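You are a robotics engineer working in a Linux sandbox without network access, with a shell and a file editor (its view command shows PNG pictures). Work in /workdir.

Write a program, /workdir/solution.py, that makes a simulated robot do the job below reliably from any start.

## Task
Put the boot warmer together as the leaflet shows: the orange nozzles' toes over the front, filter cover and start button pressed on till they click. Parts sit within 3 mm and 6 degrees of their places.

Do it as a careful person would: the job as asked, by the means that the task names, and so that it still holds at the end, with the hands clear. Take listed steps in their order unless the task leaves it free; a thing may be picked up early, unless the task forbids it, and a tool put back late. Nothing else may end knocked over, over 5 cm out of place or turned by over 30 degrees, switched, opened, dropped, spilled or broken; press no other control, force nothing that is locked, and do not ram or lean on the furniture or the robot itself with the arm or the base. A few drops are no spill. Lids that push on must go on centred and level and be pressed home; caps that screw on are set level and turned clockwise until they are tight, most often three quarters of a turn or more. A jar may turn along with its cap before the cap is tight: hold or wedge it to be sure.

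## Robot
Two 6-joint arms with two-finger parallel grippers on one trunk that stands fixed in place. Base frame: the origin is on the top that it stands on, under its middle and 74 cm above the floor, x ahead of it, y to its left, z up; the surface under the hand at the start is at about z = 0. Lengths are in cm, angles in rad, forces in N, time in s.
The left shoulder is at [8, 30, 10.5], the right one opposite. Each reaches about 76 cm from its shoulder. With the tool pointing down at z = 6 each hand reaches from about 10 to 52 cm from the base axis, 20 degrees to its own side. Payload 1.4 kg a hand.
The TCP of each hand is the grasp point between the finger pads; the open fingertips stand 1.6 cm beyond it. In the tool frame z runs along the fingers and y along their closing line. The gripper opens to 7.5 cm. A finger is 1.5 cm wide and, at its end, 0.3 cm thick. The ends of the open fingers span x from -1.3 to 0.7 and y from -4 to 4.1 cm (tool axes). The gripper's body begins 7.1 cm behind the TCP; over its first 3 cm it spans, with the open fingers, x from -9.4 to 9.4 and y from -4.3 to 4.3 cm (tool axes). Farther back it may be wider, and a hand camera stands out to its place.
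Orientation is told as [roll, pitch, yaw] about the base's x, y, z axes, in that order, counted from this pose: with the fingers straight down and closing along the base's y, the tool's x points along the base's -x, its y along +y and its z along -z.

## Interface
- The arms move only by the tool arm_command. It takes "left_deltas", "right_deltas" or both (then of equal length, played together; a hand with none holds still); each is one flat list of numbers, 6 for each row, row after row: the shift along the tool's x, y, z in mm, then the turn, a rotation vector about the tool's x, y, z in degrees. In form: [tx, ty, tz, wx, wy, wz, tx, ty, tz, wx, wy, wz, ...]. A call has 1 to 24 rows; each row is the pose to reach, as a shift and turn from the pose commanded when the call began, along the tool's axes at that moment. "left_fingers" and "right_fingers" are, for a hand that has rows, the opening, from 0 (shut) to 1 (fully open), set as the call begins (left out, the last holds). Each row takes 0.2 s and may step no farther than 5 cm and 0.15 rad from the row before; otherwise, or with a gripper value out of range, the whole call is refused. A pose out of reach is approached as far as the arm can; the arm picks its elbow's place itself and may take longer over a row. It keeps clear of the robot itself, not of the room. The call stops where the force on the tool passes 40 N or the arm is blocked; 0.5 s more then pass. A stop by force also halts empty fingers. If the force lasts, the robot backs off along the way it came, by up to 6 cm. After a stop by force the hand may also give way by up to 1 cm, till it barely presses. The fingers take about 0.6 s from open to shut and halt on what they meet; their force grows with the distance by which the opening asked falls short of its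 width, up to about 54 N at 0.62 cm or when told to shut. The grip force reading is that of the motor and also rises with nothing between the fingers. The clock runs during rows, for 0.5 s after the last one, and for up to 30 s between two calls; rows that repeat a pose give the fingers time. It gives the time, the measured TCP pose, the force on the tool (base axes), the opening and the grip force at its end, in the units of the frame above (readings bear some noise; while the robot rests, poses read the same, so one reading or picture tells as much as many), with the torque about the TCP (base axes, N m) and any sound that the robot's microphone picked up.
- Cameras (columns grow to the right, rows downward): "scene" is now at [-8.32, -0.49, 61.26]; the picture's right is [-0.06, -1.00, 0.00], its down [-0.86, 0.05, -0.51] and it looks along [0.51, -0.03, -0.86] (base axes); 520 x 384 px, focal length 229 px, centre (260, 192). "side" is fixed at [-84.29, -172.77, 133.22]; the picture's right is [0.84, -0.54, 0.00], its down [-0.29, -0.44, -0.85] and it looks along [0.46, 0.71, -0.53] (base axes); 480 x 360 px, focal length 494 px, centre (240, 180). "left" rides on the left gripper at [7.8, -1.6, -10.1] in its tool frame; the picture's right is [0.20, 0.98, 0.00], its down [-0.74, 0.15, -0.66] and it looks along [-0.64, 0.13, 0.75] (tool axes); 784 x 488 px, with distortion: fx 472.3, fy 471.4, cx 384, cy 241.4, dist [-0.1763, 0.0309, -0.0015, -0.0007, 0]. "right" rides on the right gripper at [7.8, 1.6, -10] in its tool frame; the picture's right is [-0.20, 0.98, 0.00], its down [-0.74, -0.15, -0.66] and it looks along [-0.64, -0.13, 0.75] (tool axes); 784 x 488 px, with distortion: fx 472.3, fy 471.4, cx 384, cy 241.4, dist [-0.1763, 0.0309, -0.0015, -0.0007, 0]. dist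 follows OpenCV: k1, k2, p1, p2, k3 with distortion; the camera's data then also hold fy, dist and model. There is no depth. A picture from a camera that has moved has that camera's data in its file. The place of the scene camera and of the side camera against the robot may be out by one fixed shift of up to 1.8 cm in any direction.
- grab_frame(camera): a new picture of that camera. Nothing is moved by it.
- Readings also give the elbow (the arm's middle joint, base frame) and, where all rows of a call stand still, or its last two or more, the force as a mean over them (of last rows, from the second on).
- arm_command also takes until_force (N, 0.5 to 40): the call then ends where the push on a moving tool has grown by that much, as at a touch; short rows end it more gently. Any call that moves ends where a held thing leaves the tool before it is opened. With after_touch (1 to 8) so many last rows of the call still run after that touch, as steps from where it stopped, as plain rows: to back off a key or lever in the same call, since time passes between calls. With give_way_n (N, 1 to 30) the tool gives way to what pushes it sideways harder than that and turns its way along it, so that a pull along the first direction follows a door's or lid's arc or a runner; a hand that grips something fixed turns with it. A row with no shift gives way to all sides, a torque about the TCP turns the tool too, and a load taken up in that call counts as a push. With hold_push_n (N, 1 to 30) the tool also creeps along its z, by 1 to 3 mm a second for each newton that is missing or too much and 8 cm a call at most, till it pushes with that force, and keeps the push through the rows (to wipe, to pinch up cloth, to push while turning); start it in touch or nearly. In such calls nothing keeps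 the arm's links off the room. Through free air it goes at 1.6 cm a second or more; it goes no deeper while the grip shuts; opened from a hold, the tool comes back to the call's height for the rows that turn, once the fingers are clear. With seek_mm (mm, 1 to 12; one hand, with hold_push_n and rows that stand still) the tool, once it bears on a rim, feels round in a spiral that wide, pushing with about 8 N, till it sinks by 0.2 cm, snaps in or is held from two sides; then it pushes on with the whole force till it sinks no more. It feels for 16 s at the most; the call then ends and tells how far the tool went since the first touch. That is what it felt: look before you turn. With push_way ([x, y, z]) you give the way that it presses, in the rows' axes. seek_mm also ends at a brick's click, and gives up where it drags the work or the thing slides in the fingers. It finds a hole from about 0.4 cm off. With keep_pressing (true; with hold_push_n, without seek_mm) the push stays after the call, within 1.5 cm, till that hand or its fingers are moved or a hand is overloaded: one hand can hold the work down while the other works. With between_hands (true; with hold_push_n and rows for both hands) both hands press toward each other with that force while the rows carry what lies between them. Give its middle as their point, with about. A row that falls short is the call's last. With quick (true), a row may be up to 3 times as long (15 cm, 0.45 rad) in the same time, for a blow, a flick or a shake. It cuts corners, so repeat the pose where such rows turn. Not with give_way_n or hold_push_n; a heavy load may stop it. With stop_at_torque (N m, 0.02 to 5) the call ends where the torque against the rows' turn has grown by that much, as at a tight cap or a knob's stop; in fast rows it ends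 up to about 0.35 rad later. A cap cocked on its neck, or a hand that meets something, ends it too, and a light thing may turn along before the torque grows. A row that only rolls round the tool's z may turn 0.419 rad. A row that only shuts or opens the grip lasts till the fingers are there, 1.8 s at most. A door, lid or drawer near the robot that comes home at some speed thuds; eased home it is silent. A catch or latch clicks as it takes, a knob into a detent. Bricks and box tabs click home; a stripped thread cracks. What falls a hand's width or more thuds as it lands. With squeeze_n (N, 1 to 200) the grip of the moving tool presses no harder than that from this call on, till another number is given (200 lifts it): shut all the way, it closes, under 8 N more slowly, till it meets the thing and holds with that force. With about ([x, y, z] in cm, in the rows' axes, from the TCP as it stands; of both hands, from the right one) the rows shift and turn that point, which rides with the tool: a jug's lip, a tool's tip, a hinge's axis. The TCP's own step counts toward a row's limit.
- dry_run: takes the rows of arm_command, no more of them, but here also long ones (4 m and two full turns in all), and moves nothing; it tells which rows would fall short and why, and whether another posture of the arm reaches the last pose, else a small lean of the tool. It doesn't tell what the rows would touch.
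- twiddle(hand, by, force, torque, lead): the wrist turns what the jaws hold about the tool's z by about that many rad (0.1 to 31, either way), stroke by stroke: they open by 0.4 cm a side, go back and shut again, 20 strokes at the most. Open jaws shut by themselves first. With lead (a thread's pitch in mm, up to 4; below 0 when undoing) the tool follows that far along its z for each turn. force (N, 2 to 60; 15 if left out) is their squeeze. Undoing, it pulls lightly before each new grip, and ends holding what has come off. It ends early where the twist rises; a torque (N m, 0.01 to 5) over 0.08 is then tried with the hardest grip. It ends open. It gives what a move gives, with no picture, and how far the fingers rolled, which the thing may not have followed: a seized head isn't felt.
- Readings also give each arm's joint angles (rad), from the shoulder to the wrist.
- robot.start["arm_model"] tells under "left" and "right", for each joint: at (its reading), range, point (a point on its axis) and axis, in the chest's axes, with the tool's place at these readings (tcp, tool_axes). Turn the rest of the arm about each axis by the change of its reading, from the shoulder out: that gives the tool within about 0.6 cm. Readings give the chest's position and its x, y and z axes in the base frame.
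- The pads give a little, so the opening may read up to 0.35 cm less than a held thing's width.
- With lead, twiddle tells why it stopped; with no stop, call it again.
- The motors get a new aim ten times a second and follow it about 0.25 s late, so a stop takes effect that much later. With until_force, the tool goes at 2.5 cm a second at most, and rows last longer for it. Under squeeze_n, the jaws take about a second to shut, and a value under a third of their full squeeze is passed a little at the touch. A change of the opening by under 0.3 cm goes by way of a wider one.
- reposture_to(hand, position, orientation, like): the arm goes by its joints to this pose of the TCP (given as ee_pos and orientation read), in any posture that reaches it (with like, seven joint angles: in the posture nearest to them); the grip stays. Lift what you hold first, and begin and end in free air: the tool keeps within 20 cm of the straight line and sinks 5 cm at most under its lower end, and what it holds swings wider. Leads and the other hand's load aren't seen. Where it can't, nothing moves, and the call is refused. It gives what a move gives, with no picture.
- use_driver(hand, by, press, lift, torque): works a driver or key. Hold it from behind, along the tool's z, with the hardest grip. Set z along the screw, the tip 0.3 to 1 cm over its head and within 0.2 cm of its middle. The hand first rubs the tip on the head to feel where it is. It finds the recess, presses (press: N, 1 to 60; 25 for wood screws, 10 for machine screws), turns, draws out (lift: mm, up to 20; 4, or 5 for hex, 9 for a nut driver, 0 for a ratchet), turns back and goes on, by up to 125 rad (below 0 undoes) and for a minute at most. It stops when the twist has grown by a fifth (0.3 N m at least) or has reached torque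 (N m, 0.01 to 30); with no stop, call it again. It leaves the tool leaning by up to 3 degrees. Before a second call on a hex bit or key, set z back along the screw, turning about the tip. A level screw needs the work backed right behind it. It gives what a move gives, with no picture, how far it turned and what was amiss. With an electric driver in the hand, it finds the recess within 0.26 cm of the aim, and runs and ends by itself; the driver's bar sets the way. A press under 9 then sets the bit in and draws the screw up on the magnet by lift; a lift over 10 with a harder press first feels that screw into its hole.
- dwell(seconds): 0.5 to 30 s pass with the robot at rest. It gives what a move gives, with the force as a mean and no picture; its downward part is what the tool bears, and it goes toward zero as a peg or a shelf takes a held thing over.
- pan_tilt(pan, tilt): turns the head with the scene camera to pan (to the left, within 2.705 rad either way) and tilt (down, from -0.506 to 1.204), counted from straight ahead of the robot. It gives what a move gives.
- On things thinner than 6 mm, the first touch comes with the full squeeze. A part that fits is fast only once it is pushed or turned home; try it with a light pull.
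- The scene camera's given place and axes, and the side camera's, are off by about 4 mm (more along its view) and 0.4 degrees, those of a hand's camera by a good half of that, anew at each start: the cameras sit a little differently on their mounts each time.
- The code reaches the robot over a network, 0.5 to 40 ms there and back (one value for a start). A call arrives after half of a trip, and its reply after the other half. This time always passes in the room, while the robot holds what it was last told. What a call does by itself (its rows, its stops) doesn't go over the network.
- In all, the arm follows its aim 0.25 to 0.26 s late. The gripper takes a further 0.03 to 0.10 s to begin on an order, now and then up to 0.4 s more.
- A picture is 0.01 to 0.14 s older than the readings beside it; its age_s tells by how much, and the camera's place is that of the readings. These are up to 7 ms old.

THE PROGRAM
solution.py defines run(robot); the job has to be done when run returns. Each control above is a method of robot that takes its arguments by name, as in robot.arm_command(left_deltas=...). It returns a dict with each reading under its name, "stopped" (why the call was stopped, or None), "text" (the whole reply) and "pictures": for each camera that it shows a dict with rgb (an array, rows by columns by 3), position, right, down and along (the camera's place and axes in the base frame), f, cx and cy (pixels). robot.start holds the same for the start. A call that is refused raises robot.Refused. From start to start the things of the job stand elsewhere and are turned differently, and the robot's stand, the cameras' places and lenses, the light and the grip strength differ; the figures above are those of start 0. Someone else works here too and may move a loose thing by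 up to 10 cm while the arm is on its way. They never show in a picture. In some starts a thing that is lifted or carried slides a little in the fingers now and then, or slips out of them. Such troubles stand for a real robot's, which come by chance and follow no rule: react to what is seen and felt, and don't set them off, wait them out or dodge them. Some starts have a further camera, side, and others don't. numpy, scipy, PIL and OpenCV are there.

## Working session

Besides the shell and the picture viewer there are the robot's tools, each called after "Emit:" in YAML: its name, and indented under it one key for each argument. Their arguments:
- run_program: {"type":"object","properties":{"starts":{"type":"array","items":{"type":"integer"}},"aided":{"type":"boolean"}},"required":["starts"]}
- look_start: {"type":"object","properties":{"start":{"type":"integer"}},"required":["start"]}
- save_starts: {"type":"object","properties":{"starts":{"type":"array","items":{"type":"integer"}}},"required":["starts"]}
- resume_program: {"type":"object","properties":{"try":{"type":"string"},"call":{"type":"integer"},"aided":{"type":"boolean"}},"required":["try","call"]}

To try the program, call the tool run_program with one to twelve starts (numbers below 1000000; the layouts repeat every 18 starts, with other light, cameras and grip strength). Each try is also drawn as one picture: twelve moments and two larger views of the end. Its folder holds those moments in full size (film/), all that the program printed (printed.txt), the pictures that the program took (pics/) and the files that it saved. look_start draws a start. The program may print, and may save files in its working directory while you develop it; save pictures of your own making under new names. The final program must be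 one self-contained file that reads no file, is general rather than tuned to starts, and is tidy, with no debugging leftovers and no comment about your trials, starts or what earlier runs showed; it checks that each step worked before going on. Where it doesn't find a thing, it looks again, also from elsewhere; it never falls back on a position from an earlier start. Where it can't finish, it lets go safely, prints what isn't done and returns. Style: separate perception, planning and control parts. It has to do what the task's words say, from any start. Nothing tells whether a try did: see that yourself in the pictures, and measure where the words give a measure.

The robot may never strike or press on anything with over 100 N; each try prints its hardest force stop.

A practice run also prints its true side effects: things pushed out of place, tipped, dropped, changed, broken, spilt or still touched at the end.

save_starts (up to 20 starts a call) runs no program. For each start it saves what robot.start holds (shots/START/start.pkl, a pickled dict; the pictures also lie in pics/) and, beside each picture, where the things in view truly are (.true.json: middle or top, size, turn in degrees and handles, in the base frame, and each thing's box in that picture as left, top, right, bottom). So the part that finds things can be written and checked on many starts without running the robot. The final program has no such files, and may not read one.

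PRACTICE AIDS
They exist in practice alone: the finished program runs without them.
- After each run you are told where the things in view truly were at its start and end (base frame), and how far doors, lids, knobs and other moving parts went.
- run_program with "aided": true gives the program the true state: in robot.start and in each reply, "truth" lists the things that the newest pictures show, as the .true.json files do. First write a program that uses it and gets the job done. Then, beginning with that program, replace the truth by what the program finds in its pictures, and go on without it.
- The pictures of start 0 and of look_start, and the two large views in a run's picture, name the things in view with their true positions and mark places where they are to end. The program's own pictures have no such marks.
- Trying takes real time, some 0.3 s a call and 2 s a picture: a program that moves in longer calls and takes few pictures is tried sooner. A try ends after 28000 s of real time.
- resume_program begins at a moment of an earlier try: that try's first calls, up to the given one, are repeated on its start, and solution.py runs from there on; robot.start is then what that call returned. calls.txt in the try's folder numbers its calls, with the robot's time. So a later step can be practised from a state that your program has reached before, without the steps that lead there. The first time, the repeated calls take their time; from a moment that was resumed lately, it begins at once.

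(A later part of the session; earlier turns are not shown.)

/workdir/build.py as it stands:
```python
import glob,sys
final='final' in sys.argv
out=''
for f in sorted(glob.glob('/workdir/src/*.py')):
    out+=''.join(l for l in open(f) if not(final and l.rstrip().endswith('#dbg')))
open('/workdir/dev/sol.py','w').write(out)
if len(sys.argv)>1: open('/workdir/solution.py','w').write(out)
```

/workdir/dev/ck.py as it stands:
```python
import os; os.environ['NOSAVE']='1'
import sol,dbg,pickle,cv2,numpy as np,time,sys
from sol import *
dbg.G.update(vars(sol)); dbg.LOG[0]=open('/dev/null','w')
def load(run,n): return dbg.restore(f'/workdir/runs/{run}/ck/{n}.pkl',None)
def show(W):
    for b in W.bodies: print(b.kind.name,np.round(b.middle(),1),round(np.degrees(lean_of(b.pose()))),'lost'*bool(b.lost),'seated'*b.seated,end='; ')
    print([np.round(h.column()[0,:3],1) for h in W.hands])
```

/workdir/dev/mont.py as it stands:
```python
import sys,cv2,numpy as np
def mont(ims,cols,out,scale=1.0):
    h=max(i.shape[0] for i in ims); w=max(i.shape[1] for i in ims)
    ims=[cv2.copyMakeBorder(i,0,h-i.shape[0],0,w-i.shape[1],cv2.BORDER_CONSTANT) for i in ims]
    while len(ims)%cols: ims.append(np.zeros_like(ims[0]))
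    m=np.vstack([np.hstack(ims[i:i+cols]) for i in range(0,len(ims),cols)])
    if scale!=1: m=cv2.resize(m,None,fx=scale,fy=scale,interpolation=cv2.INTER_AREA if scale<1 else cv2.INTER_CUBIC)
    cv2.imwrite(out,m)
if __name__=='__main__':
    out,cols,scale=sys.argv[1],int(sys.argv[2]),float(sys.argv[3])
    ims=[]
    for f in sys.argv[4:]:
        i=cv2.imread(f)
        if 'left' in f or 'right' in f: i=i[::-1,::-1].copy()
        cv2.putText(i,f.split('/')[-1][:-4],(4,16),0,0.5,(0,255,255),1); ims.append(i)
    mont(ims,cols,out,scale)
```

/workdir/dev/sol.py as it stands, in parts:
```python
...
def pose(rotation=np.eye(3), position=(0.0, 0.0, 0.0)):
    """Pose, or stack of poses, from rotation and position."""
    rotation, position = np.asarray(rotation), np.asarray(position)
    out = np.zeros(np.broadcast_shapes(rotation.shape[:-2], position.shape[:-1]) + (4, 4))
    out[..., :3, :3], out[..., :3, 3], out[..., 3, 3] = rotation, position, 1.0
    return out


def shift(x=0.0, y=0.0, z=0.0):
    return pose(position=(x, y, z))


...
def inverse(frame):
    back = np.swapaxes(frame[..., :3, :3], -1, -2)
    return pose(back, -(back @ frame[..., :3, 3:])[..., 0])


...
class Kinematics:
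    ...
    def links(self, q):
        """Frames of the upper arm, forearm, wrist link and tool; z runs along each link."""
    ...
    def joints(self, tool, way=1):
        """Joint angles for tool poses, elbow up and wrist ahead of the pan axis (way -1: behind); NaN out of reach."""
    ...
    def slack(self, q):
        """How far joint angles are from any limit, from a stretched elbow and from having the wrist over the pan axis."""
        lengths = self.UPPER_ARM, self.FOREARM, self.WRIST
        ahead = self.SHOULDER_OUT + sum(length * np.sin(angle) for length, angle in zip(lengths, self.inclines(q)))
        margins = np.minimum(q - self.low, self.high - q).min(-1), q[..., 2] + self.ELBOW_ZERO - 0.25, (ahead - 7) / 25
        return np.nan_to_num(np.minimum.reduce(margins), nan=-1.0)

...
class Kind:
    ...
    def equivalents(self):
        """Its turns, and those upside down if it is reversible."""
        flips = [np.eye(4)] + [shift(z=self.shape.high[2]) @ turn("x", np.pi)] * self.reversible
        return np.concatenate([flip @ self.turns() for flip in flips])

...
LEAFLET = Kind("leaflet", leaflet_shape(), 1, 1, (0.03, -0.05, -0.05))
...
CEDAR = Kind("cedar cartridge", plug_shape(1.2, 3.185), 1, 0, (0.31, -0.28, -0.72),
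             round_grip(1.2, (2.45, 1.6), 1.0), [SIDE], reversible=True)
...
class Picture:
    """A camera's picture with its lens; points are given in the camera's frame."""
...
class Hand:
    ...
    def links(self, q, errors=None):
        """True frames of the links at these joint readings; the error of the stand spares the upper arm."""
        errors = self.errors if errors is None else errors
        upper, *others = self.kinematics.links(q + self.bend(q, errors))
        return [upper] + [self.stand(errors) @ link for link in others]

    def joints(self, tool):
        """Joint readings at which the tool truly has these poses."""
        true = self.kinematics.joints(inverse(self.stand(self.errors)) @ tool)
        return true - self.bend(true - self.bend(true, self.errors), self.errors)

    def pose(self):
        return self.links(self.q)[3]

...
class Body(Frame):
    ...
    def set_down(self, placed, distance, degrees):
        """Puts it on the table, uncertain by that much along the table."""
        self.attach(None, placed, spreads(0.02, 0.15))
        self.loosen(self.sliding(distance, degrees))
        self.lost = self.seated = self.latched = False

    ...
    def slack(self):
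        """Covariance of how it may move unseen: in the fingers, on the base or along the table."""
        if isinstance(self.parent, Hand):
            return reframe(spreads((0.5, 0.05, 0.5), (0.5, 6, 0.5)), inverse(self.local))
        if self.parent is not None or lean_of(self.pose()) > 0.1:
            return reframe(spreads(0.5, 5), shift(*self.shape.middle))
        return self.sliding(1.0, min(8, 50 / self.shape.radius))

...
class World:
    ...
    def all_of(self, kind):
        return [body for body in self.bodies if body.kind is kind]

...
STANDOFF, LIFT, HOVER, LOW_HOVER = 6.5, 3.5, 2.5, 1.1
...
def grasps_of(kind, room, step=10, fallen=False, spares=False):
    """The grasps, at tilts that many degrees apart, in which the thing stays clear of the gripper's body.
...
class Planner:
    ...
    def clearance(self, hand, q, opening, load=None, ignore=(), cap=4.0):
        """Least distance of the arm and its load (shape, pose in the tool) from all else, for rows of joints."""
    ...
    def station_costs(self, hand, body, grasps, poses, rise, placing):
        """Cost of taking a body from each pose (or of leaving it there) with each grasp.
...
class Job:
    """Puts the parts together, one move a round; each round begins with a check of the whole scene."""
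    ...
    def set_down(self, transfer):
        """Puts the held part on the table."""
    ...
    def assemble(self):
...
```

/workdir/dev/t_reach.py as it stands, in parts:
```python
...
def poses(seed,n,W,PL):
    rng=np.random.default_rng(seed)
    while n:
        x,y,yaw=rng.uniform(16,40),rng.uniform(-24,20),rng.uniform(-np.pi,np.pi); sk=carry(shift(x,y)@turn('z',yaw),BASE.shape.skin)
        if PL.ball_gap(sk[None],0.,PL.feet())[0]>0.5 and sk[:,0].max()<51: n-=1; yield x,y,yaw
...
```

```bash
cd /workdir && ls runs/043_start262/pics | grep png | tail -22 | tr '\n' ' '; tail -42 runs/043_start262/calls.txt | tr '\n' ';'; python3 -c "
from PIL import Image
im=Image.open('runs/043_start262/film.png'); im.save('v/m.png')"; for r in runs/*start{100,154,172,208,226,244}; do [ -f $r/log.txt ] && grep "TRANSFER cedar" $r/log.txt; done
```

```text
072_left.png 078_left.png 082_left.png 087_scene.png 090_left.png 092_left.png 098_left.png 102_left.png 103_right.png 105_left.png 106_right.png 110_left.png 111_right.png 115_left.png 121_scene.png 123_right.png 125_right.png 134_scene.png 135_scene.png 137_right.png 140_scene.png 142_right.png 77 163.6 s arm_command;78 171.1 s arm_command;79 171.2 s grab_frame;80 171.9 s grab_frame;81 173.8 s arm_command;82 173.8 s grab_frame;83 174.7 s grab_frame;84 176.0 s arm_command;85 177.6 s arm_command;86 178.9 s arm_command;87 178.9 s grab_frame;88 179.9 s grab_frame;89 182.2 s arm_command;90 184.1 s arm_command;91 184.2 s grab_frame;92 188.7 s arm_command;93 189.5 s reposture_to;94 194.2 s arm_command;95 195.0 s reposture_to;96 195.0 s grab_frame;97 201.9 s arm_command;98 202.0 s grab_frame;99 204.4 s arm_command;100 204.4 s grab_frame;101 206.3 s arm_command;102 207.2 s arm_command;103 208.2 s arm_command;104 209.1 s arm_command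;105 211.2 s arm_command;106 215.8 s arm_command;107 216.6 s reposture_to;108 216.6 s grab_frame;109 246.6 s grab_frame;110 252.1 s arm_command;111 252.2 s grab_frame;112 256.0 s arm_command;113 256.8 s reposture_to;114 286.8 s grab_frame;115 292.2 s arm_command;116 292.3 s grab_frame;117 296.1 s arm_command;118 296.9 s reposture_to;TRANSFER cedar cartridge right at [59.5 -6.3 -0. ] -> slot [30.2  7.   5.4] lean 0 tilt 50 wide 4.6 cost 1.1 real 238s
TRANSFER cedar cartridge right at [59.5 -6.3 -0. ] -> slot [30.2  7.1  5.4] lean 0 tilt 50 wide 4.6 cost 2.8 real 251s
TRANSFER cedar cartridge right at [59.5 -6.3 -0. ] -> slot [30.3  7.1  5.4] lean 0 tilt 50 wide 4.6 cost 4.5 real 264s
TRANSFER cedar cartridge right at [59.6 -6.2 -0. ] -> slot [30.3  7.1  5.4] lean 0 tilt 50 wide 4.6 cost 6.2 real 281s
TRANSFER cedar cartridge right at [59.6 -6.4 -0. ] -> table [37. -3.  0.] lean 0 tilt 45 wide 4.6 cost 6.9 real 299s
TRANSFER cedar cartridge right at [59.6 -6.3 -0. ] -> slot [30.4  7.1  5.4] lean 0 tilt 50 wide 4.6 cost 8.6 real 318s
TRANSFER cedar cartridge right at [59.6 -6.3 -0. ] -> table [37. -3.  0.] lean 0 tilt 45 wide 4.6 cost 9.3 real 337s
TRANSFER cedar cartridge right at [59.6 -6.3 -0. ] -> slot [30.4  7.1  5.4] lean 0 tilt 50 wide 4.6 cost 11.0 real 358s
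TRANSFER cedar cartridge right at [59.6 -6.3 -0. ] -> table [37. -3.  0.] lean 0 tilt 45 wide 4.6 cost 11.7 real 376s
TRANSFER cedar cartridge right at [59.6 -6.4 -0. ] -> slot [30.4  7.1  5.4] lean 0 tilt 50 wide 4.6 cost 13.4 real 396s
TRANSFER cedar cartridge right at [59.6 -6.4 -0. ] -> table [37. -3.  0.] lean 0 tilt 45 wide 4.6 cost 14.1 real 416s
TRANSFER cedar cartridge right at [59.6 -6.4 -0. ] -> slot [30.4  7.1  5.4] lean 0 tilt 50 wide 4.6 cost 15.8 real 433s
TRANSFER cedar cartridge right at [59.6 -6.4 -0. ] -> table [37. -3.  0.] lean 0 tilt 45 wide 4.6 cost 16.6 real 452s
TRANSFER cedar cartridge right at [59.6 -6.4 -0. ] -> slot [30.4  7.1  5.4] lean 0 tilt 50 wide 4.6 cost 18.2 real 469s
TRANSFER cedar cartridge right at [59.6 -6.4 -0. ] -> table [37. -3.  0.] lean 0 tilt 45 wide 4.6 cost 19.0 real 487s
TRANSFER cedar cartridge right at [59.6 -6.4 -0. ] -> slot [30.4  7.1  5.4] lean 0 tilt 50 wide 4.6 cost 20.7 real 505s
TRANSFER cedar cartridge right at [59.6 -6.4 -0. ] -> table [37. -3.  0.] lean 0 tilt 45 wide 4.6 cost 21.4 real 523s
TRANSFER cedar cartridge right at [59.6 -6.4 -0. ] -> slot [30.5  7.1  5.4] lean 0 tilt 50 wide 4.6 cost 23.1 real 541s
TRANSFER cedar cartridge right at [59.7 -6.3 -0. ] -> table [ 26.5 -48.    0. ] lean 0 tilt 45 wide 4.6 cost 23.8 real 559s
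TRANSFER cedar cartridge right at [59.7 -6.3 -0. ] -> slot [30.5  7.2  5.4] lean 0 tilt 50 wide 4.6 cost 25.5 real 578s
TRANSFER cedar cartridge right at [59.8 -6.3 -0. ] -> table [ 26.5 -48.    0. ] lean 0 tilt 45 wide 4.6 cost 26.2 real 596s
TRANSFER cedar cartridge right at [59.8 -6.3 -0. ] -> slot [30.6  7.2  5.4] lean 0 tilt 50 wide 4.6 cost 27.9 real 614s
TRANSFER cedar cartridge right at [59.8 -6.3 -0. ] -> table [ 26.5 -48.    0. ] lean 0 tilt 45 wide 4.6 cost 28.6 real 631s
TRANSFER cedar cartridge right at [59.8 -6.3 -0. ] -> slot [30.6  7.3  5.4] lean 0 tilt 50 wide 4.6 cost 30.3 real 649s
TRANSFER cedar cartridge right at [59.8 -6.3 -0. ] -> table [ 26.5 -48.    0. ] lean 0 tilt 45 wide 4.6 cost 31.0 real 668s
TRANSFER cedar cartridge right at [59.8 -6.3 -0. ] -> slot [30.6  7.3  5.4] lean 0 tilt 50 wide 4.6 cost 32.7 real 687s
TRANSFER cedar cartridge right at [59.8 -6.3 -0. ] -> table [ 26.5 -48.    0. ] lean 0 tilt 45 wide 4.6 cost 33.4 real 706s
TRANSFER cedar cartridge right at [59.8 -6.3 -0. ] -> slot [30.6  7.2  5.4] lean 0 tilt 50 wide 4.6 cost 35.1 real 724s
TRANSFER cedar cartridge right at [59.8 -6.4 -0. ] -> table [ 26.5 -48.    0. ] lean 0 tilt 45 wide 4.6 cost 35.8 real 743s
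TRANSFER cedar cartridge right at [59.8 -6.4 -0. ] -> slot [30.7  7.2  5.4] lean 0 tilt 50 wide 4.6 cost 37.5 real 764s
TRANSFER cedar cartridge right at [59.8 -6.4 -0. ] -> table [ 26.5 -48.    0. ] lean 0 tilt 45 wide 4.6 cost 38.2 real 785s
TRANSFER cedar cartridge right at [59.8 -6.4 -0. ] -> slot [30.7  7.2  5.4] lean 0 tilt 50 wide 4.6 cost 39.9 real 805s
TRANSFER cedar cartridge right at [59.8 -6.4 -0. ] -> table [ 26.5 -48.    0. ] lean 0 tilt 45 wide 4.6 cost 40.6 real 824s
TRANSFER cedar cartridge right at [59.8 -6.4 -0. ] -> slot [30.7  7.2  5.4] lean 0 tilt 50 wide 4.6 cost 42.3 real 844s
TRANSFER cedar cartridge right at [59.8 -6.4 -0. ] -> table [ 26.5 -48.    0. ] lean 0 tilt 45 wide 4.6 cost 43.1 real 861s
TRANSFER cedar cartridge right at [59.8 -6.5 -0. ] -> slot [30.7  7.1  5.4] lean 0 tilt 50 wide 4.6 cost 44.7 real 878s
TRANSFER cedar cartridge right at [59.8 -6.5 -0. ] -> table [ 26.5 -48.    0. ] lean 0 tilt 45 wide 4.6 cost 45.5 real 897s
TRANSFER cedar cartridge right at [59.8 -6.5 -0. ] -> slot [30.7  7.1  5.4] lean 0 tilt 50 wide 4.6 cost 47.1 real 914s
TRANSFER cedar cartridge right at [59.8 -6.5 -0. ] -> table [ 26.5 -48.    0. ] lean 0 tilt 45 wide 4.6 cost 47.9 real 930s
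TRANSFER cedar cartridge right at [59.8 -6.6 -0. ] -> slot [30.7  7.1  5.4] lean 0 tilt 50 wide 4.6 cost 49.5 real 952s
TRANSFER cedar cartridge right at [59.8 -6.6 -0. ] -> table [ 26.5 -48.    0. ] lean 0 tilt 45 wide 4.6 cost 50.3 real 976s
TRANSFER cedar cartridge right at [59.8 -6.6 -0. ] -> slot [30.7  7.   5.4] lean 0 tilt 50 wide 4.6 cost 51.9 real 997s
TRANSFER cedar cartridge right at [59.8 -6.6 -0. ] -> table [ 26.5 -48.    0. ] lean 0 tilt 45 wide 4.6 cost 52.7 real 1022s
TRANSFER cedar cartridge right at [59.8 -6.6 -0. ] -> slot [30.7  7.   5.4] lean 0 tilt 50 wide 4.6 cost 54.3 real 1044s
TRANSFER cedar cartridge right at [59.8 -6.6 -0. ] -> table [ 26.5 -48.    0. ] lean 0 tilt 45 wide 4.6 cost 55.1 real 1066s
TRANSFER cedar cartridge right at [59.8 -6.6 -0. ] -> slot [30.7  7.   5.4] lean 0 tilt 50 wide 4.6 cost 56.7 real 1088s
TRANSFER cedar cartridge right at [59.8 -6.6 -0. ] -> table [ 26.5 -48.    0. ] lean 0 tilt 45 wide 4.6 cost 57.5 real 1110s
TRANSFER cedar cartridge right at [59.8 -6.6 -0. ] -> slot [30.7  7.   5.4] lean 0 tilt 50 wide 4.6 cost 59.1 real 1134s
TRANSFER cedar cartridge right at [59.8 -6.6 -0. ] -> table [ 26.5 -48.    0. ] lean 0 tilt 45 wide 4.6 cost 59.9 real 1155s
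TRANSFER cedar cartridge right at [59.8 -6.6 -0. ] -> slot [30.7  7.   5.4] lean 0 tilt 50 wide 4.6 cost 61.5 real 1175s
TRANSFER cedar cartridge right at [59.8 -6.6 -0. ] -> table [ 26.5 -48.    0. ] lean 0 tilt 45 wide 4.6 cost 62.3 real 1198s
TRANSFER cedar cartridge right at [59.8 -6.6 -0. ] -> slot [30.7  7.   5.4] lean 0 tilt 50 wide 4.6 cost 63.9 real 1221s
TRANSFER cedar cartridge right at [59.8 -6.6 -0. ] -> table [ 26.5 -48.    0. ] lean 0 tilt 45 wide 4.6 cost 64.7 real 1243s
TRANSFER cedar cartridge right at [59.8 -6.6 -0. ] -> slot [30.7  7.   5.4] lean 0 tilt 50 wide 4.6 cost 66.3 real 1264s
TRANSFER cedar cartridge right at [59.8 -6.6 -0. ] -> table [ 26.5 -48.    0. ] lean 0 tilt 45 wide 4.6 cost 67.1 real 1286s
TRANSFER cedar cartridge right at [59.8 -6.6 -0. ] -> slot [30.7  7.   5.4] lean 0 tilt 50 wide 4.6 cost 68.7 real 1309s
TRANSFER cedar cartridge right at [59.8 -6.6 -0. ] -> table [ 26.5 -48.    0. ] lean 0 tilt 45 wide 4.6 cost 69.5 real 1333s
TRANSFER cedar cartridge right at [59.8 -6.6 -0. ] -> slot [30.7  7.   5.4] lean 0 tilt 50 wide 4.6 cost 71.1 real 1356s
TRANSFER cedar cartridge right at [59.8 -6.6 -0. ] -> table [ 26.5 -48.    0. ] lean 0 tilt 45 wide 4.6 cost 71.9 real 1378s
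TRANSFER cedar cartridge right at [59.8 -6.6 -0. ] -> slot [30.7  7.   5.4] lean 0 tilt 50 wide 4.6 cost 73.5 real 1399s
TRANSFER cedar cartridge right at [59.8 -6.6 -0. ] -> table [ 26.5 -48.    0. ] lean 0 tilt 45 wide 4.6 cost 74.3 real 1421s
TRANSFER cedar cartridge right at [59.8 -6.6 -0. ] -> slot [30.7  7.   5.4] lean 0 tilt 50 wide 4.6 cost 75.9 real 1442s
TRANSFER cedar cartridge right at [59.8 -6.6 -0. ] -> table [ 26.5 -48.    0. ] lean 0 tilt 45 wide 4.6 cost 76.7 real 1464s
TRANSFER cedar cartridge right at [59.8 -6.6 -0. ] -> slot [30.7  7.   5.4] lean 0 tilt 50 wide 4.6 cost 78.3 real 1485s
TRANSFER cedar cartridge right at [59.8 -6.6 -0. ] -> table [ 26.5 -48.    0. ] lean 0 tilt 45 wide 4.6 cost 79.1 real 1507s
TRANSFER cedar cartridge right at [59.8 -6.6 -0. ] -> slot [30.7  7.   5.4] lean 0 tilt 50 wide 4.6 cost 80.7 real 1530s
TRANSFER cedar cartridge right at [59.8 -6.6 -0. ] -> table [ 26.5 -48.    0. ] lean 0 tilt 45 wide 4.6 cost 81.5 real 1553s
TRANSFER cedar cartridge right at [59.8 -6.6 -0. ] -> slot [30.7  7.   5.4] lean 0 tilt 50 wide 4.6 cost 83.1 real 1574s
TRANSFER cedar cartridge right at [59.5 -6.  -0. ] -> slot [30.2  7.2  5.4] lean 0 tilt 50 wide 4.6 cost 1.8 real 190s
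TRANSFER cedar cartridge right at [59.1 -6.7 -0. ] -> slot [29.7  6.7  5.4] lean 0 tilt 40 wide 4.6 cost 1.3 real 334s
TRANSFER cedar cartridge right at [30.9 -5.1  1.2] -> table [ 29.3 -40.6   1.2] lean 90 tilt 90 wide 4.6 cost 6.2 real 433s
TRANSFER cedar cartridge right at [ 29.3 -40.5   1.2] -> slot [29.7  6.7  5.4] lean 0 tilt 60 wide 4.6 cost 1.7 real 503s
TRANSFER cedar cartridge right at [59.1 -6.7  0. ] -> slot [29.6  6.7  5.4] lean 0 tilt 40 wide 4.6 cost 1.2 real 281s
TRANSFER cedar cartridge right at [59.1 -6.7  0. ] -> slot [29.8  6.7  5.4] lean 0 tilt 40 wide 4.6 cost 1.0 real 197s
TRANSFER cedar cartridge right at [59.2 -6.7  0. ] -> slot [29.8  6.7  5.4] lean 0 tilt 50 wide 4.6 cost 2.0 real 276s
TRANSFER cedar cartridge right at [59.1 -6.7 -0. ] -> slot [29.8  6.7  5.4] lean 0 tilt 50 wide 4.6 cost 1.6 real 342s
```

View /workdir/v/m.png

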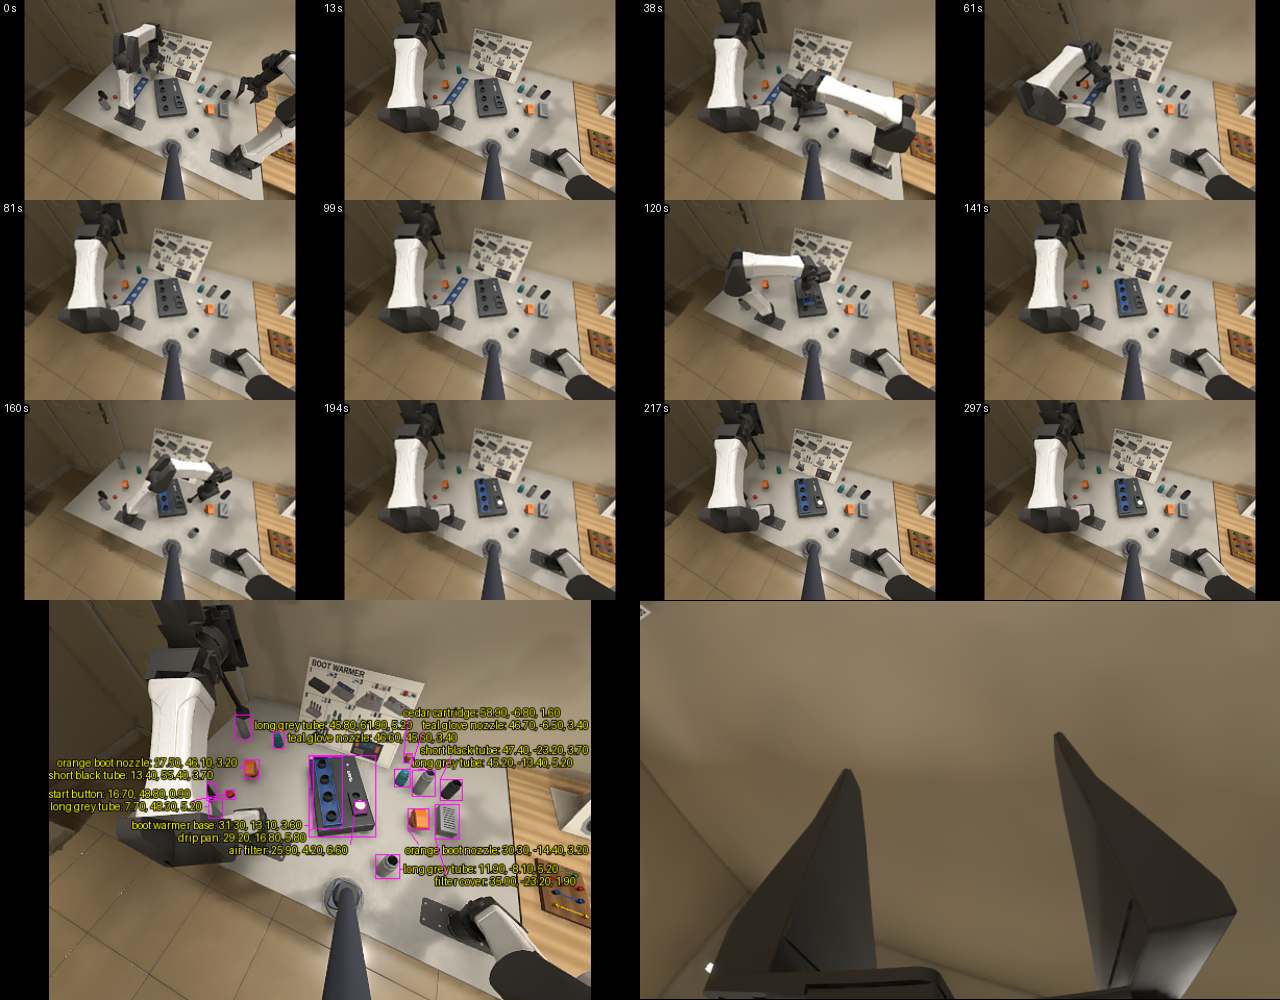

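```bash
cd /workdir && cat > dev/exp.py <<'E'
def experiment(robot):
    job=Job(robot)
    job.steps=[[s for s in job.slots if s.kind is CEDAR]]
    job.MOST_ROUNDS=4
    try: job.assemble()
    except Impasse as e: print(e)
E
python3 build.py dev
```

```text
(no output)
```

Emit:
run_program:
  starts: [262,280,298,316]
  aided: true

```text
start 262: the program ran to its end; ended at 119 s after 60 calls; force stops 0; side effects: none; picture: runs/044_start262/film.png
truly, at the start (base frame, cm): boot warmer base middle [31.3, 13.1, 3.6], turned 30.0 degrees; drip pan middle [27.4, 37.2, 0.8], turned -1.0 degrees; long grey tube middle [7.7, 48.3, 5.2], turned -127.0 degrees; long grey tube middle [45.8, 61.9, 5.2], turned 150.0 degrees; long grey tube middle [11.9, -8.1, 5.2], turned -28.0 degrees; long grey tube middle [45.2, -13.4, 5.2], turned 91.0 degrees; short black tube middle [13.4, 55.4, 3.7], turned 45.0 degrees; orange boot nozzle middle [27.5, 46.1, 3.2], turned -61.0 degrees; teal glove nozzle middle [46.6, 45.6, 3.4], turned -123.0 degrees; short black tube middle [47.4, -23.2, 3.7], turned -136.0 degrees; orange boot nozzle middle [30.3, -14.4, 3.2], turned -73.0 degrees; teal glove nozzle middle [46.7, -6.5, 3.4], turned -94.0 degrees; air filter middle [35.6, -7.8, 1.6], turned 28.0 degrees; cedar cartridge middle [58.9, -6.8, 1.6], turned -176.0 degrees; filter cover middle [35.0, -23.2, 1.9], turned -174.0 degrees; start button middle [16.7, 48.8, 0.9], turned 72.0 degrees
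truly, at the end (base frame, cm): boot warmer base middle [31.3, 13.1, 3.6], turned 30.0 degrees; drip pan middle [27.4, 37.2, 0.8], turned -1.0 degrees; long grey tube middle [7.7, 48.3, 5.2], turned -127.0 degrees; long grey tube middle [45.8, 61.9, 5.2], turned 150.0 degrees; long grey tube middle [11.9, -8.1, 5.2], turned -28.0 degrees; long grey tube middle [45.2, -13.4, 5.2], turned 91.0 degrees; short black tube middle [13.4, 55.4, 3.7], turned 45.0 degrees; orange boot nozzle middle [27.5, 46.1, 3.2], turned -61.0 degrees; teal glove nozzle middle [46.6, 45.6, 3.4], turned -123.0 degrees; short black tube middle [47.4, -23.2, 3.7], turned -136.0 degrees; orange boot nozzle middle [30.3, -14.4, 3.2], turned -73.0 degrees; teal glove nozzle middle [46.7, -6.5, 3.4], turned -94.0 degrees; air filter middle [35.6, -7.8, 1.6], turned 28.0 degrees; cedar cartridge middle [29.6, 6.6, 6.6], turned 172.0 degrees; filter cover middle [35.0, -23.2, 1.9], turned -174.0 degrees; start button middle [16.7, 48.8, 0.9], turned 72.0 degrees

start 280: the program ran to its end; ended at 167 s after 77 calls; force stops 0; side effects: none; picture: runs/044_start280/film.png
truly, at the start (base frame, cm): boot warmer base middle [31.3, 13.1, 3.6], turned 30.0 degrees; drip pan middle [27.4, 37.2, 0.8], turned -1.0 degrees; long grey tube middle [7.7, 48.3, 5.2], turned -127.0 degrees; long grey tube middle [45.8, 61.9, 5.2], turned 150.0 degrees; long grey tube middle [11.9, -8.1, 5.2], turned -28.0 degrees; long grey tube middle [45.2, -13.4, 5.2], turned 91.0 degrees; short black tube middle [13.4, 55.4, 3.7], turned 45.0 degrees; orange boot nozzle middle [27.5, 46.1, 3.2], turned -61.0 degrees; teal glove nozzle middle [46.6, 45.6, 3.4], turned -123.0 degrees; short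 black tube middle [47.4, -23.2, 3.7], turned -136.0 degrees; orange boot nozzle middle [30.3, -14.4, 3.2], turned -73.0 degrees; teal glove nozzle middle [46.7, -6.5, 3.4], turned -94.0 degrees; air filter middle [35.6, -7.8, 1.6], turned 28.0 degrees; cedar cartridge middle [58.9, -6.8, 1.6], turned -176.0 degrees; filter cover middle [35.0, -23.2, 1.9], turned -174.0 degrees; start button middle [16.7, 48.8, 0.9], turned 72.0 degrees
truly, at the end (base frame, cm): boot warmer base middle [31.3, 13.1, 3.6], turned 30.0 degrees; drip pan middle [27.4, 37.2, 0.8], turned -1.0 degrees; long grey tube middle [7.7, 48.3, 5.2], turned -127.0 degrees; long grey tube middle [45.8, 61.9, 5.2], turned 150.0 degrees; long grey tube middle [11.9, -8.1, 5.2], turned -28.0 degrees; long grey tube middle [45.2, -13.4, 5.2], turned 91.0 degrees; short black tube middle [13.4, 55.4, 3.7], turned 45.0 degrees; orange boot nozzle middle [27.5, 46.1, 3.2], turned -61.0 degrees; teal glove nozzle middle [46.6, 45.6, 3.4], turned -123.0 degrees; short black tube middle [47.4, -23.2, 3.7], turned -136.0 degrees; orange boot nozzle middle [30.3, -14.4, 3.2], turned -73.0 degrees; teal glove nozzle middle [46.7, -6.5, 3.4], turned -94.0 degrees; air filter middle [35.6, -7.8, 1.6], turned 28.0 degrees; cedar cartridge middle [29.6, 6.5, 6.6], turned -180.0 degrees; filter cover middle [35.0, -23.2, 1.9], turned -174.0 degrees; start button middle [16.7, 48.8, 0.9], turned 72.0 degrees

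start 298: the program ran to its end; ended at 136 s after 67 calls; force stops 0; side effects: none; picture: runs/044_start298/film.png
truly, at the start (base frame, cm): boot warmer base middle [31.3, 13.1, 3.6], turned 30.0 degrees; drip pan middle [27.4, 37.2, 0.8], turned -1.0 degrees; long grey tube middle [7.7, 48.3, 5.2], turned -127.0 degrees; long grey tube middle [45.8, 61.9, 5.2], turned 150.0 degrees; long grey tube middle [11.9, -8.1, 5.2], turned -28.0 degrees; long grey tube middle [45.2, -13.4, 5.2], turned 91.0 degrees; short black tube middle [13.4, 55.4, 3.7], turned 45.0 degrees; orange boot nozzle middle [27.5, 46.1, 3.2], turned -61.0 degrees; teal glove nozzle middle [46.6, 45.6, 3.4], turned -123.0 degrees; short black tube middle [47.4, -23.2, 3.7], turned -136.0 degrees; orange boot nozzle middle [30.3, -14.4, 3.2], turned -73.0 degrees; teal glove nozzle middle [46.7, -6.5, 3.4], turned -94.0 degrees; air filter middle [35.6, -7.8, 1.6], turned 28.0 degrees; cedar cartridge middle [58.9, -6.8, 1.6], turned -176.0 degrees; filter cover middle [35.0, -23.2, 1.9], turned -174.0 degrees; start button middle [16.7, 48.8, 0.9], turned 72.0 degrees
truly, at the end (base frame, cm): boot warmer base middle [31.3, 13.1, 3.6], turned 30.0 degrees; drip pan middle [27.4, 37.2, 0.8], turned -1.0 degrees; long grey tube middle [7.7, 48.3, 5.2], turned -127.0 degrees; long grey tube middle [45.8, 61.9, 5.2], turned 150.0 degrees; long grey tube middle [11.9, -8.1, 5.2], turned -28.0 degrees; long grey tube middle [45.2, -13.4, 5.2], turned 91.0 degrees; short black tube middle [13.4, 55.4, 3.7], turned 45.0 degrees; orange boot nozzle middle [27.5, 46.1, 3.2], turned -61.0 degrees; teal glove nozzle middle [46.6, 45.6, 3.4], turned -123.0 degrees;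 short black tube middle [47.4, -23.2, 3.7], turned -136.0 degrees; orange boot nozzle middle [30.3, -14.4, 3.2], turned -73.0 degrees; teal glove nozzle middle [46.7, -6.5, 3.4], turned -94.0 degrees; air filter middle [35.6, -7.8, 1.6], turned 28.0 degrees; cedar cartridge middle [29.7, 6.6, 6.6], turned -176.0 degrees; filter cover middle [35.0, -23.2, 1.9], turned -174.0 degrees; start button middle [16.7, 48.8, 0.9], turned 72.0 degrees

start 316: the program ran to its end; ended at 140 s after 68 calls; force stops 0; side effects: none; picture: runs/044_start316/film.png
truly, at the start (base frame, cm): boot warmer base middle [31.3, 13.1, 3.6], turned 30.0 degrees; drip pan middle [27.4, 37.2, 0.8], turned -1.0 degrees; long grey tube middle [7.7, 48.3, 5.2], turned -127.0 degrees; long grey tube middle [45.8, 61.9, 5.2], turned 150.0 degrees; long grey tube middle [11.9, -8.1, 5.2], turned -28.0 degrees; long grey tube middle [45.2, -13.4, 5.2], turned 91.0 degrees; short black tube middle [13.4, 55.4, 3.7], turned 45.0 degrees; orange boot nozzle middle [27.5, 46.1, 3.2], turned -61.0 degrees; teal glove nozzle middle [46.6, 45.6, 3.4], turned -123.0 degrees; short black tube middle [47.4, -23.2, 3.7], turned -136.0 degrees; orange boot nozzle middle [30.3, -14.4, 3.2], turned -73.0 degrees; teal glove nozzle middle [46.7, -6.5, 3.4], turned -94.0 degrees; air filter middle [35.6, -7.8, 1.6], turned 28.0 degrees; cedar cartridge middle [58.9, -6.8, 1.6], turned -176.0 degrees; filter cover middle [35.0, -23.2, 1.9], turned -174.0 degrees; start button middle [16.7, 48.8, 0.9], turned 72.0 degrees
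truly, at the end (base frame, cm): boot warmer base middle [31.3, 13.1, 3.6], turned 30.0 degrees; drip pan middle [27.4, 37.2, 0.8], turned -1.0 degrees; long grey tube middle [7.7, 48.3, 5.2], turned -127.0 degrees; long grey tube middle [45.8, 61.9, 5.2], turned 150.0 degrees; long grey tube middle [11.9, -8.1, 5.2], turned -28.0 degrees; long grey tube middle [45.2, -13.4, 5.2], turned 91.0 degrees; short black tube middle [13.4, 55.4, 3.7], turned 45.0 degrees; orange boot nozzle middle [27.5, 46.1, 3.2], turned -61.0 degrees; teal glove nozzle middle [46.6, 45.6, 3.4], turned -123.0 degrees; short black tube middle [47.4, -23.2, 3.7], turned -136.0 degrees; orange boot nozzle middle [30.3, -14.4, 3.2], turned -73.0 degrees; teal glove nozzle middle [46.7, -6.5, 3.4], turned -94.0 degrees; air filter middle [35.6, -7.8, 1.6], turned 28.0 degrees; cedar cartridge middle [29.6, 6.4, 6.6], turned -175.0 degrees; filter cover middle [35.0, -23.2, 1.9], turned -174.0 degrees; start button middle [16.7, 48.8, 0.9], turned 72.0 degrees
```

```bash
cd /workdir && rm dev/exp.py; grep -h -A12 "TRANSFER" runs/044_start262/log.txt | cut -c1-210; grep -h "TRANSFER" runs/044_*/log.txt; ls runs/044_start262/ck; python3 dev/mont.py v/m.png 3 0.55 runs/043_start262/pics/{123,125,137}_right.png
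```

```text
TRANSFER cedar cartridge right at [59.  -6.7  0. ] -> slot [29.7  6.6  5.4] lean 0 tilt 50 wide 4.6 cost 1.6 real 103s
#30 77 r n21 [ 57.61 -12.52   7.69] lag [ 0.1  -0.24  0.41] [-0.1 -0.3 -0.3] F [7 0 2] o4.61 g0 {'fingers': 0.61}  
#31 LOOK 8 right base:0.77/0.3 teal:0.96/0.8 cedar:0.82/1.0 grey:0.80/0.8 orang:0.96/0.2 teal:0.97/0.9 | err base[ 0.06  0.03 -0.11]t0/0.0
  pick moved 0.10 aside 0.65 back 2.5
#32 79 r n6 [58.18 -9.2   4.71] lag [ 0.03 -0.1   0.44] [ 0.1 -0.3  0. ] F [5 0 3] o4.61 g0   
#33 LOOK 9 right base:0.52/0.3 teal:0.97/0.4 cedar:0.98/1.0 grey:0.94/0.7 teal:0.95/1.0 | err base[ 0.06  0.03 -0.11]t0/0.1
  pick moved 0.23 aside 0.17 back 0.0
#34 81 r n4 [58.7  -7.45  2.97] lag [-0.01 -0.05  0.31] [0.1 0.2 0.3] F [-4 -2 -1] o4.61 g0   
#35 82 r n2 [58.82 -7.46  2.69] lag [ 0.01  0.   -0.07] [0.1 0.2 0.1] F [0 1 0] o4.61 g0   
#36 83 r n2 [58.79 -7.51  2.84] lag [-0.01  0.01 -0.31] [ 0.   0.6 -0.1] F [-2 -1  0] o4.61 g0   
#37 85 r n3 [58.82 -7.55  2.88] lag [ 0.03 -0.04 -0.26] [-0.2  0.3 -0. ] F [2 1 0] o2.29 g32 {'n': 40, 'fingers': 0.0}  
#38 86 r n4 [58.72 -7.61  5.71] lag [-0.09 -0.11 -0.92] [-0.2  0.8 -0. ] F [ 3  0 -1] o2.29 g32   
#39 LOOK 10 right base:0.71/0.3 teal:0.93/0.2 cedar:0.99/0.6 grey:0.94/0.7 teal:0.99/1.0 | err base[ 0.07  0.04 -0.11]t0/0.1 cedar[ 0.22 -0.09  0.01]t0/0.5
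TRANSFER cedar cartridge right at [59.  -6.7  0. ] -> slot [29.7  6.6  5.4] lean 0 tilt 50 wide 4.6 cost 1.6 real 103s
TRANSFER cedar cartridge right at [59.  -6.6 -0. ] -> slot [29.6  6.7  5.4] lean 0 tilt 40 wide 4.6 cost 1.4 real 162s
TRANSFER cedar cartridge right at [59.1 -6.8 -0. ] -> slot [29.7  6.6  5.4] lean 0 tilt 40 wide 4.6 cost 1.4 real 130s
TRANSFER cedar cartridge right at [59.1 -6.6 -0. ] -> slot [29.7  6.7  5.4] lean 0 tilt 40 wide 4.6 cost 2.0 real 139s
4.pkl
55.pkl
```

View /workdir/v/m.png

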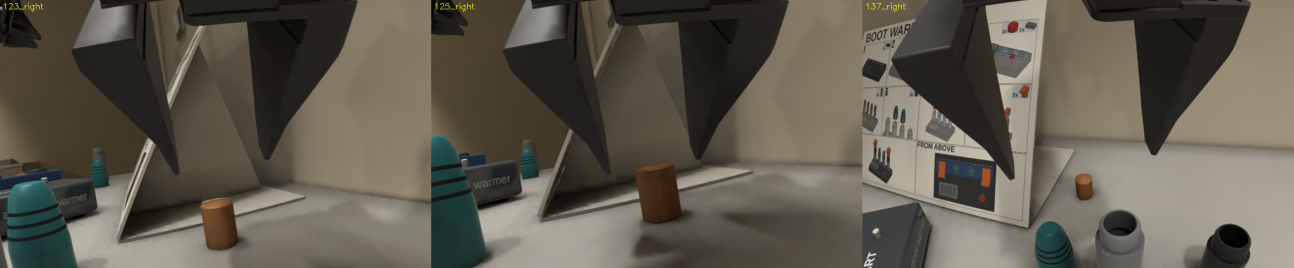

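```bash
cd /workdir/dev && cat > /tmp/a.py <<'E'
from ck import *
import json
J=load('044_start262',55); W=J.world; P=J.planner; b=W.all_of(CEDAR)[0]; h=W.hands[1]; print(h.name)
slot=[s for s in J.slots if s.kind is CEDAR][0]; slot.part=None
for n in (123,125):
    d=json.load(open(f'/workdir/runs/043_start262/pics/{n}_right.json')); d['rgb']=cv2.imread(f'/workdir/runs/043_start262/pics/{n}_right.png')[...,::-1]
    T=Picture(d).stated_pose@inverse(h.camera.mount); q=h.kinematics.joints(T); print(n,q.round(2),h.kinematics.slack(q).round(2),dbg.tw(h.links(q)[3]).round(1))
print(h.kinematics.low.round(2),h.kinematics.high.round(2),np.degrees(h.errors[:6]).round(1))
print('leaflet',dbg.tw(W.all_of(LEAFLET)[0].pose()).round(1),LEAFLET.shape.low,LEAFLET.shape.high)
for xy in ((59,-6.7),(59.5,-6.7),(60,-6.7),(59,-6.0),(59,-7.4),(58.5,-6.7)):
    b.set_down(shift(*xy),0.1,1)
    gs=grasps_of(CEDAR,1.1,5); poses=b.pose()@CEDAR.equivalents()
    c=P.station_costs(h,b,gs,poses,LIFT,False)
    idx=np.argwhere(np.isfinite(c)); idx=sorted(idx,key=lambda i:c[tuple(i)])
    print(xy,len(idx))
    for g,p in idx[:5]:
        tool=poses[p]@gs[g].tool; q=h.joints(tool)
        print('   ',round(c[g,p],2),q.round(2),'slack',h.kinematics.slack(q).round(2),'gap',P.clearance(h,q[None],gs[g].wide+.4,None,[b])[0].round(2),'tilt',np.degrees(np.arccos(-tool[2,2])).round(),tool[:3,3].round(1))
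E
PYTHONPATH=.:$PYTHONPATH python3 /tmp/a.py
```

```text
right
123 [ 0.16  0.94  0.79  1.04  0.8  -1.06] 0.3 [ 57.8 -12.6   7.7 -83.8 106.1  38.3]
125 [ 0.22  1.    0.79  0.94  0.81 -1.  ] 0.3 [ 58.2  -9.3   4.7 -84.1 106.3  39.5]
[-2.58 -1.54  0.03 -1.54  0.03 -2.06] [3.02 2.06 3.05 1.54 3.11 2.06] [-0.7  0.4 -0.7 -3.7 -1.1  4. ]
leaflet [53.1 20.5 -0.  -0.  -0.  -3.4] [  0.         -21.7         -0.11471529] [17.772627   21.7        25.14796776]
(59, -6.7) 3
    1.39 [ 0.26  1.03  0.81  0.84  0.84 -0.92] slack 0.32 gap 0.95 tilt 50.0 [58.8 -7.4  3.1]
    2.15 [ 0.32  1.    0.8   0.84  1.13 -0.67] slack 0.31 gap 1.6 tilt 40.0 [58.7 -7.3  3.2]
    4.91 [ 0.32  1.    0.84  0.81  1.13 -0.67] slack 0.35 gap 0.8 tilt 40.0 [58.7 -7.3  2.4]
(59.5, -6.7) 1
    4.61 [ 0.32  1.03  0.77  0.84  1.13 -0.67] slack 0.28 gap 0.8 tilt 40.0 [59.2 -7.3  2.4]
(60, -6.7) 0
(59, -6.0) 3
    1.35 [ 0.34  1.01  0.78  0.85  1.14 -0.66] slack 0.29 gap 1.16 tilt 40.0 [58.7 -6.6  3.2]
    1.65 [ 0.27  1.04  0.79  0.84  0.85 -0.9 ] slack 0.3 gap 0.95 tilt 50.0 [58.8 -6.7  3.1]
    3.38 [ 0.34  1.01  0.81  0.82  1.14 -0.66] slack 0.32 gap 0.8 tilt 40.0 [58.7 -6.6  2.4]
(59, -7.4) 2
    1.14 [ 0.24  1.02  0.82  0.85  0.84 -0.93] slack 0.33 gap 0.95 tilt 50.0 [58.8 -8.1  3.1]
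    4.56 [ 0.31  0.99  0.83  0.84  1.13 -0.68] slack 0.34 gap 1.65 tilt 40.0 [58.7 -8.   3.2]
(58.5, -6.7) 3
    2.57 [ 0.26  1.    0.87  0.81  0.84 -0.92] slack 0.38 gap 0.95 tilt 50.0 [58.3 -7.4  3.1]
    2.65 [ 0.33  0.97  0.86  0.81  1.13 -0.66] slack 0.37 gap 1.65 tilt 40.0 [58.2 -7.3  3.2]
    5.18 [ 0.33  0.97  0.89  0.78  1.13 -0.66] slack 0.4 gap 0.8 tilt 40.0 [58.2 -7.3  2.4]
```

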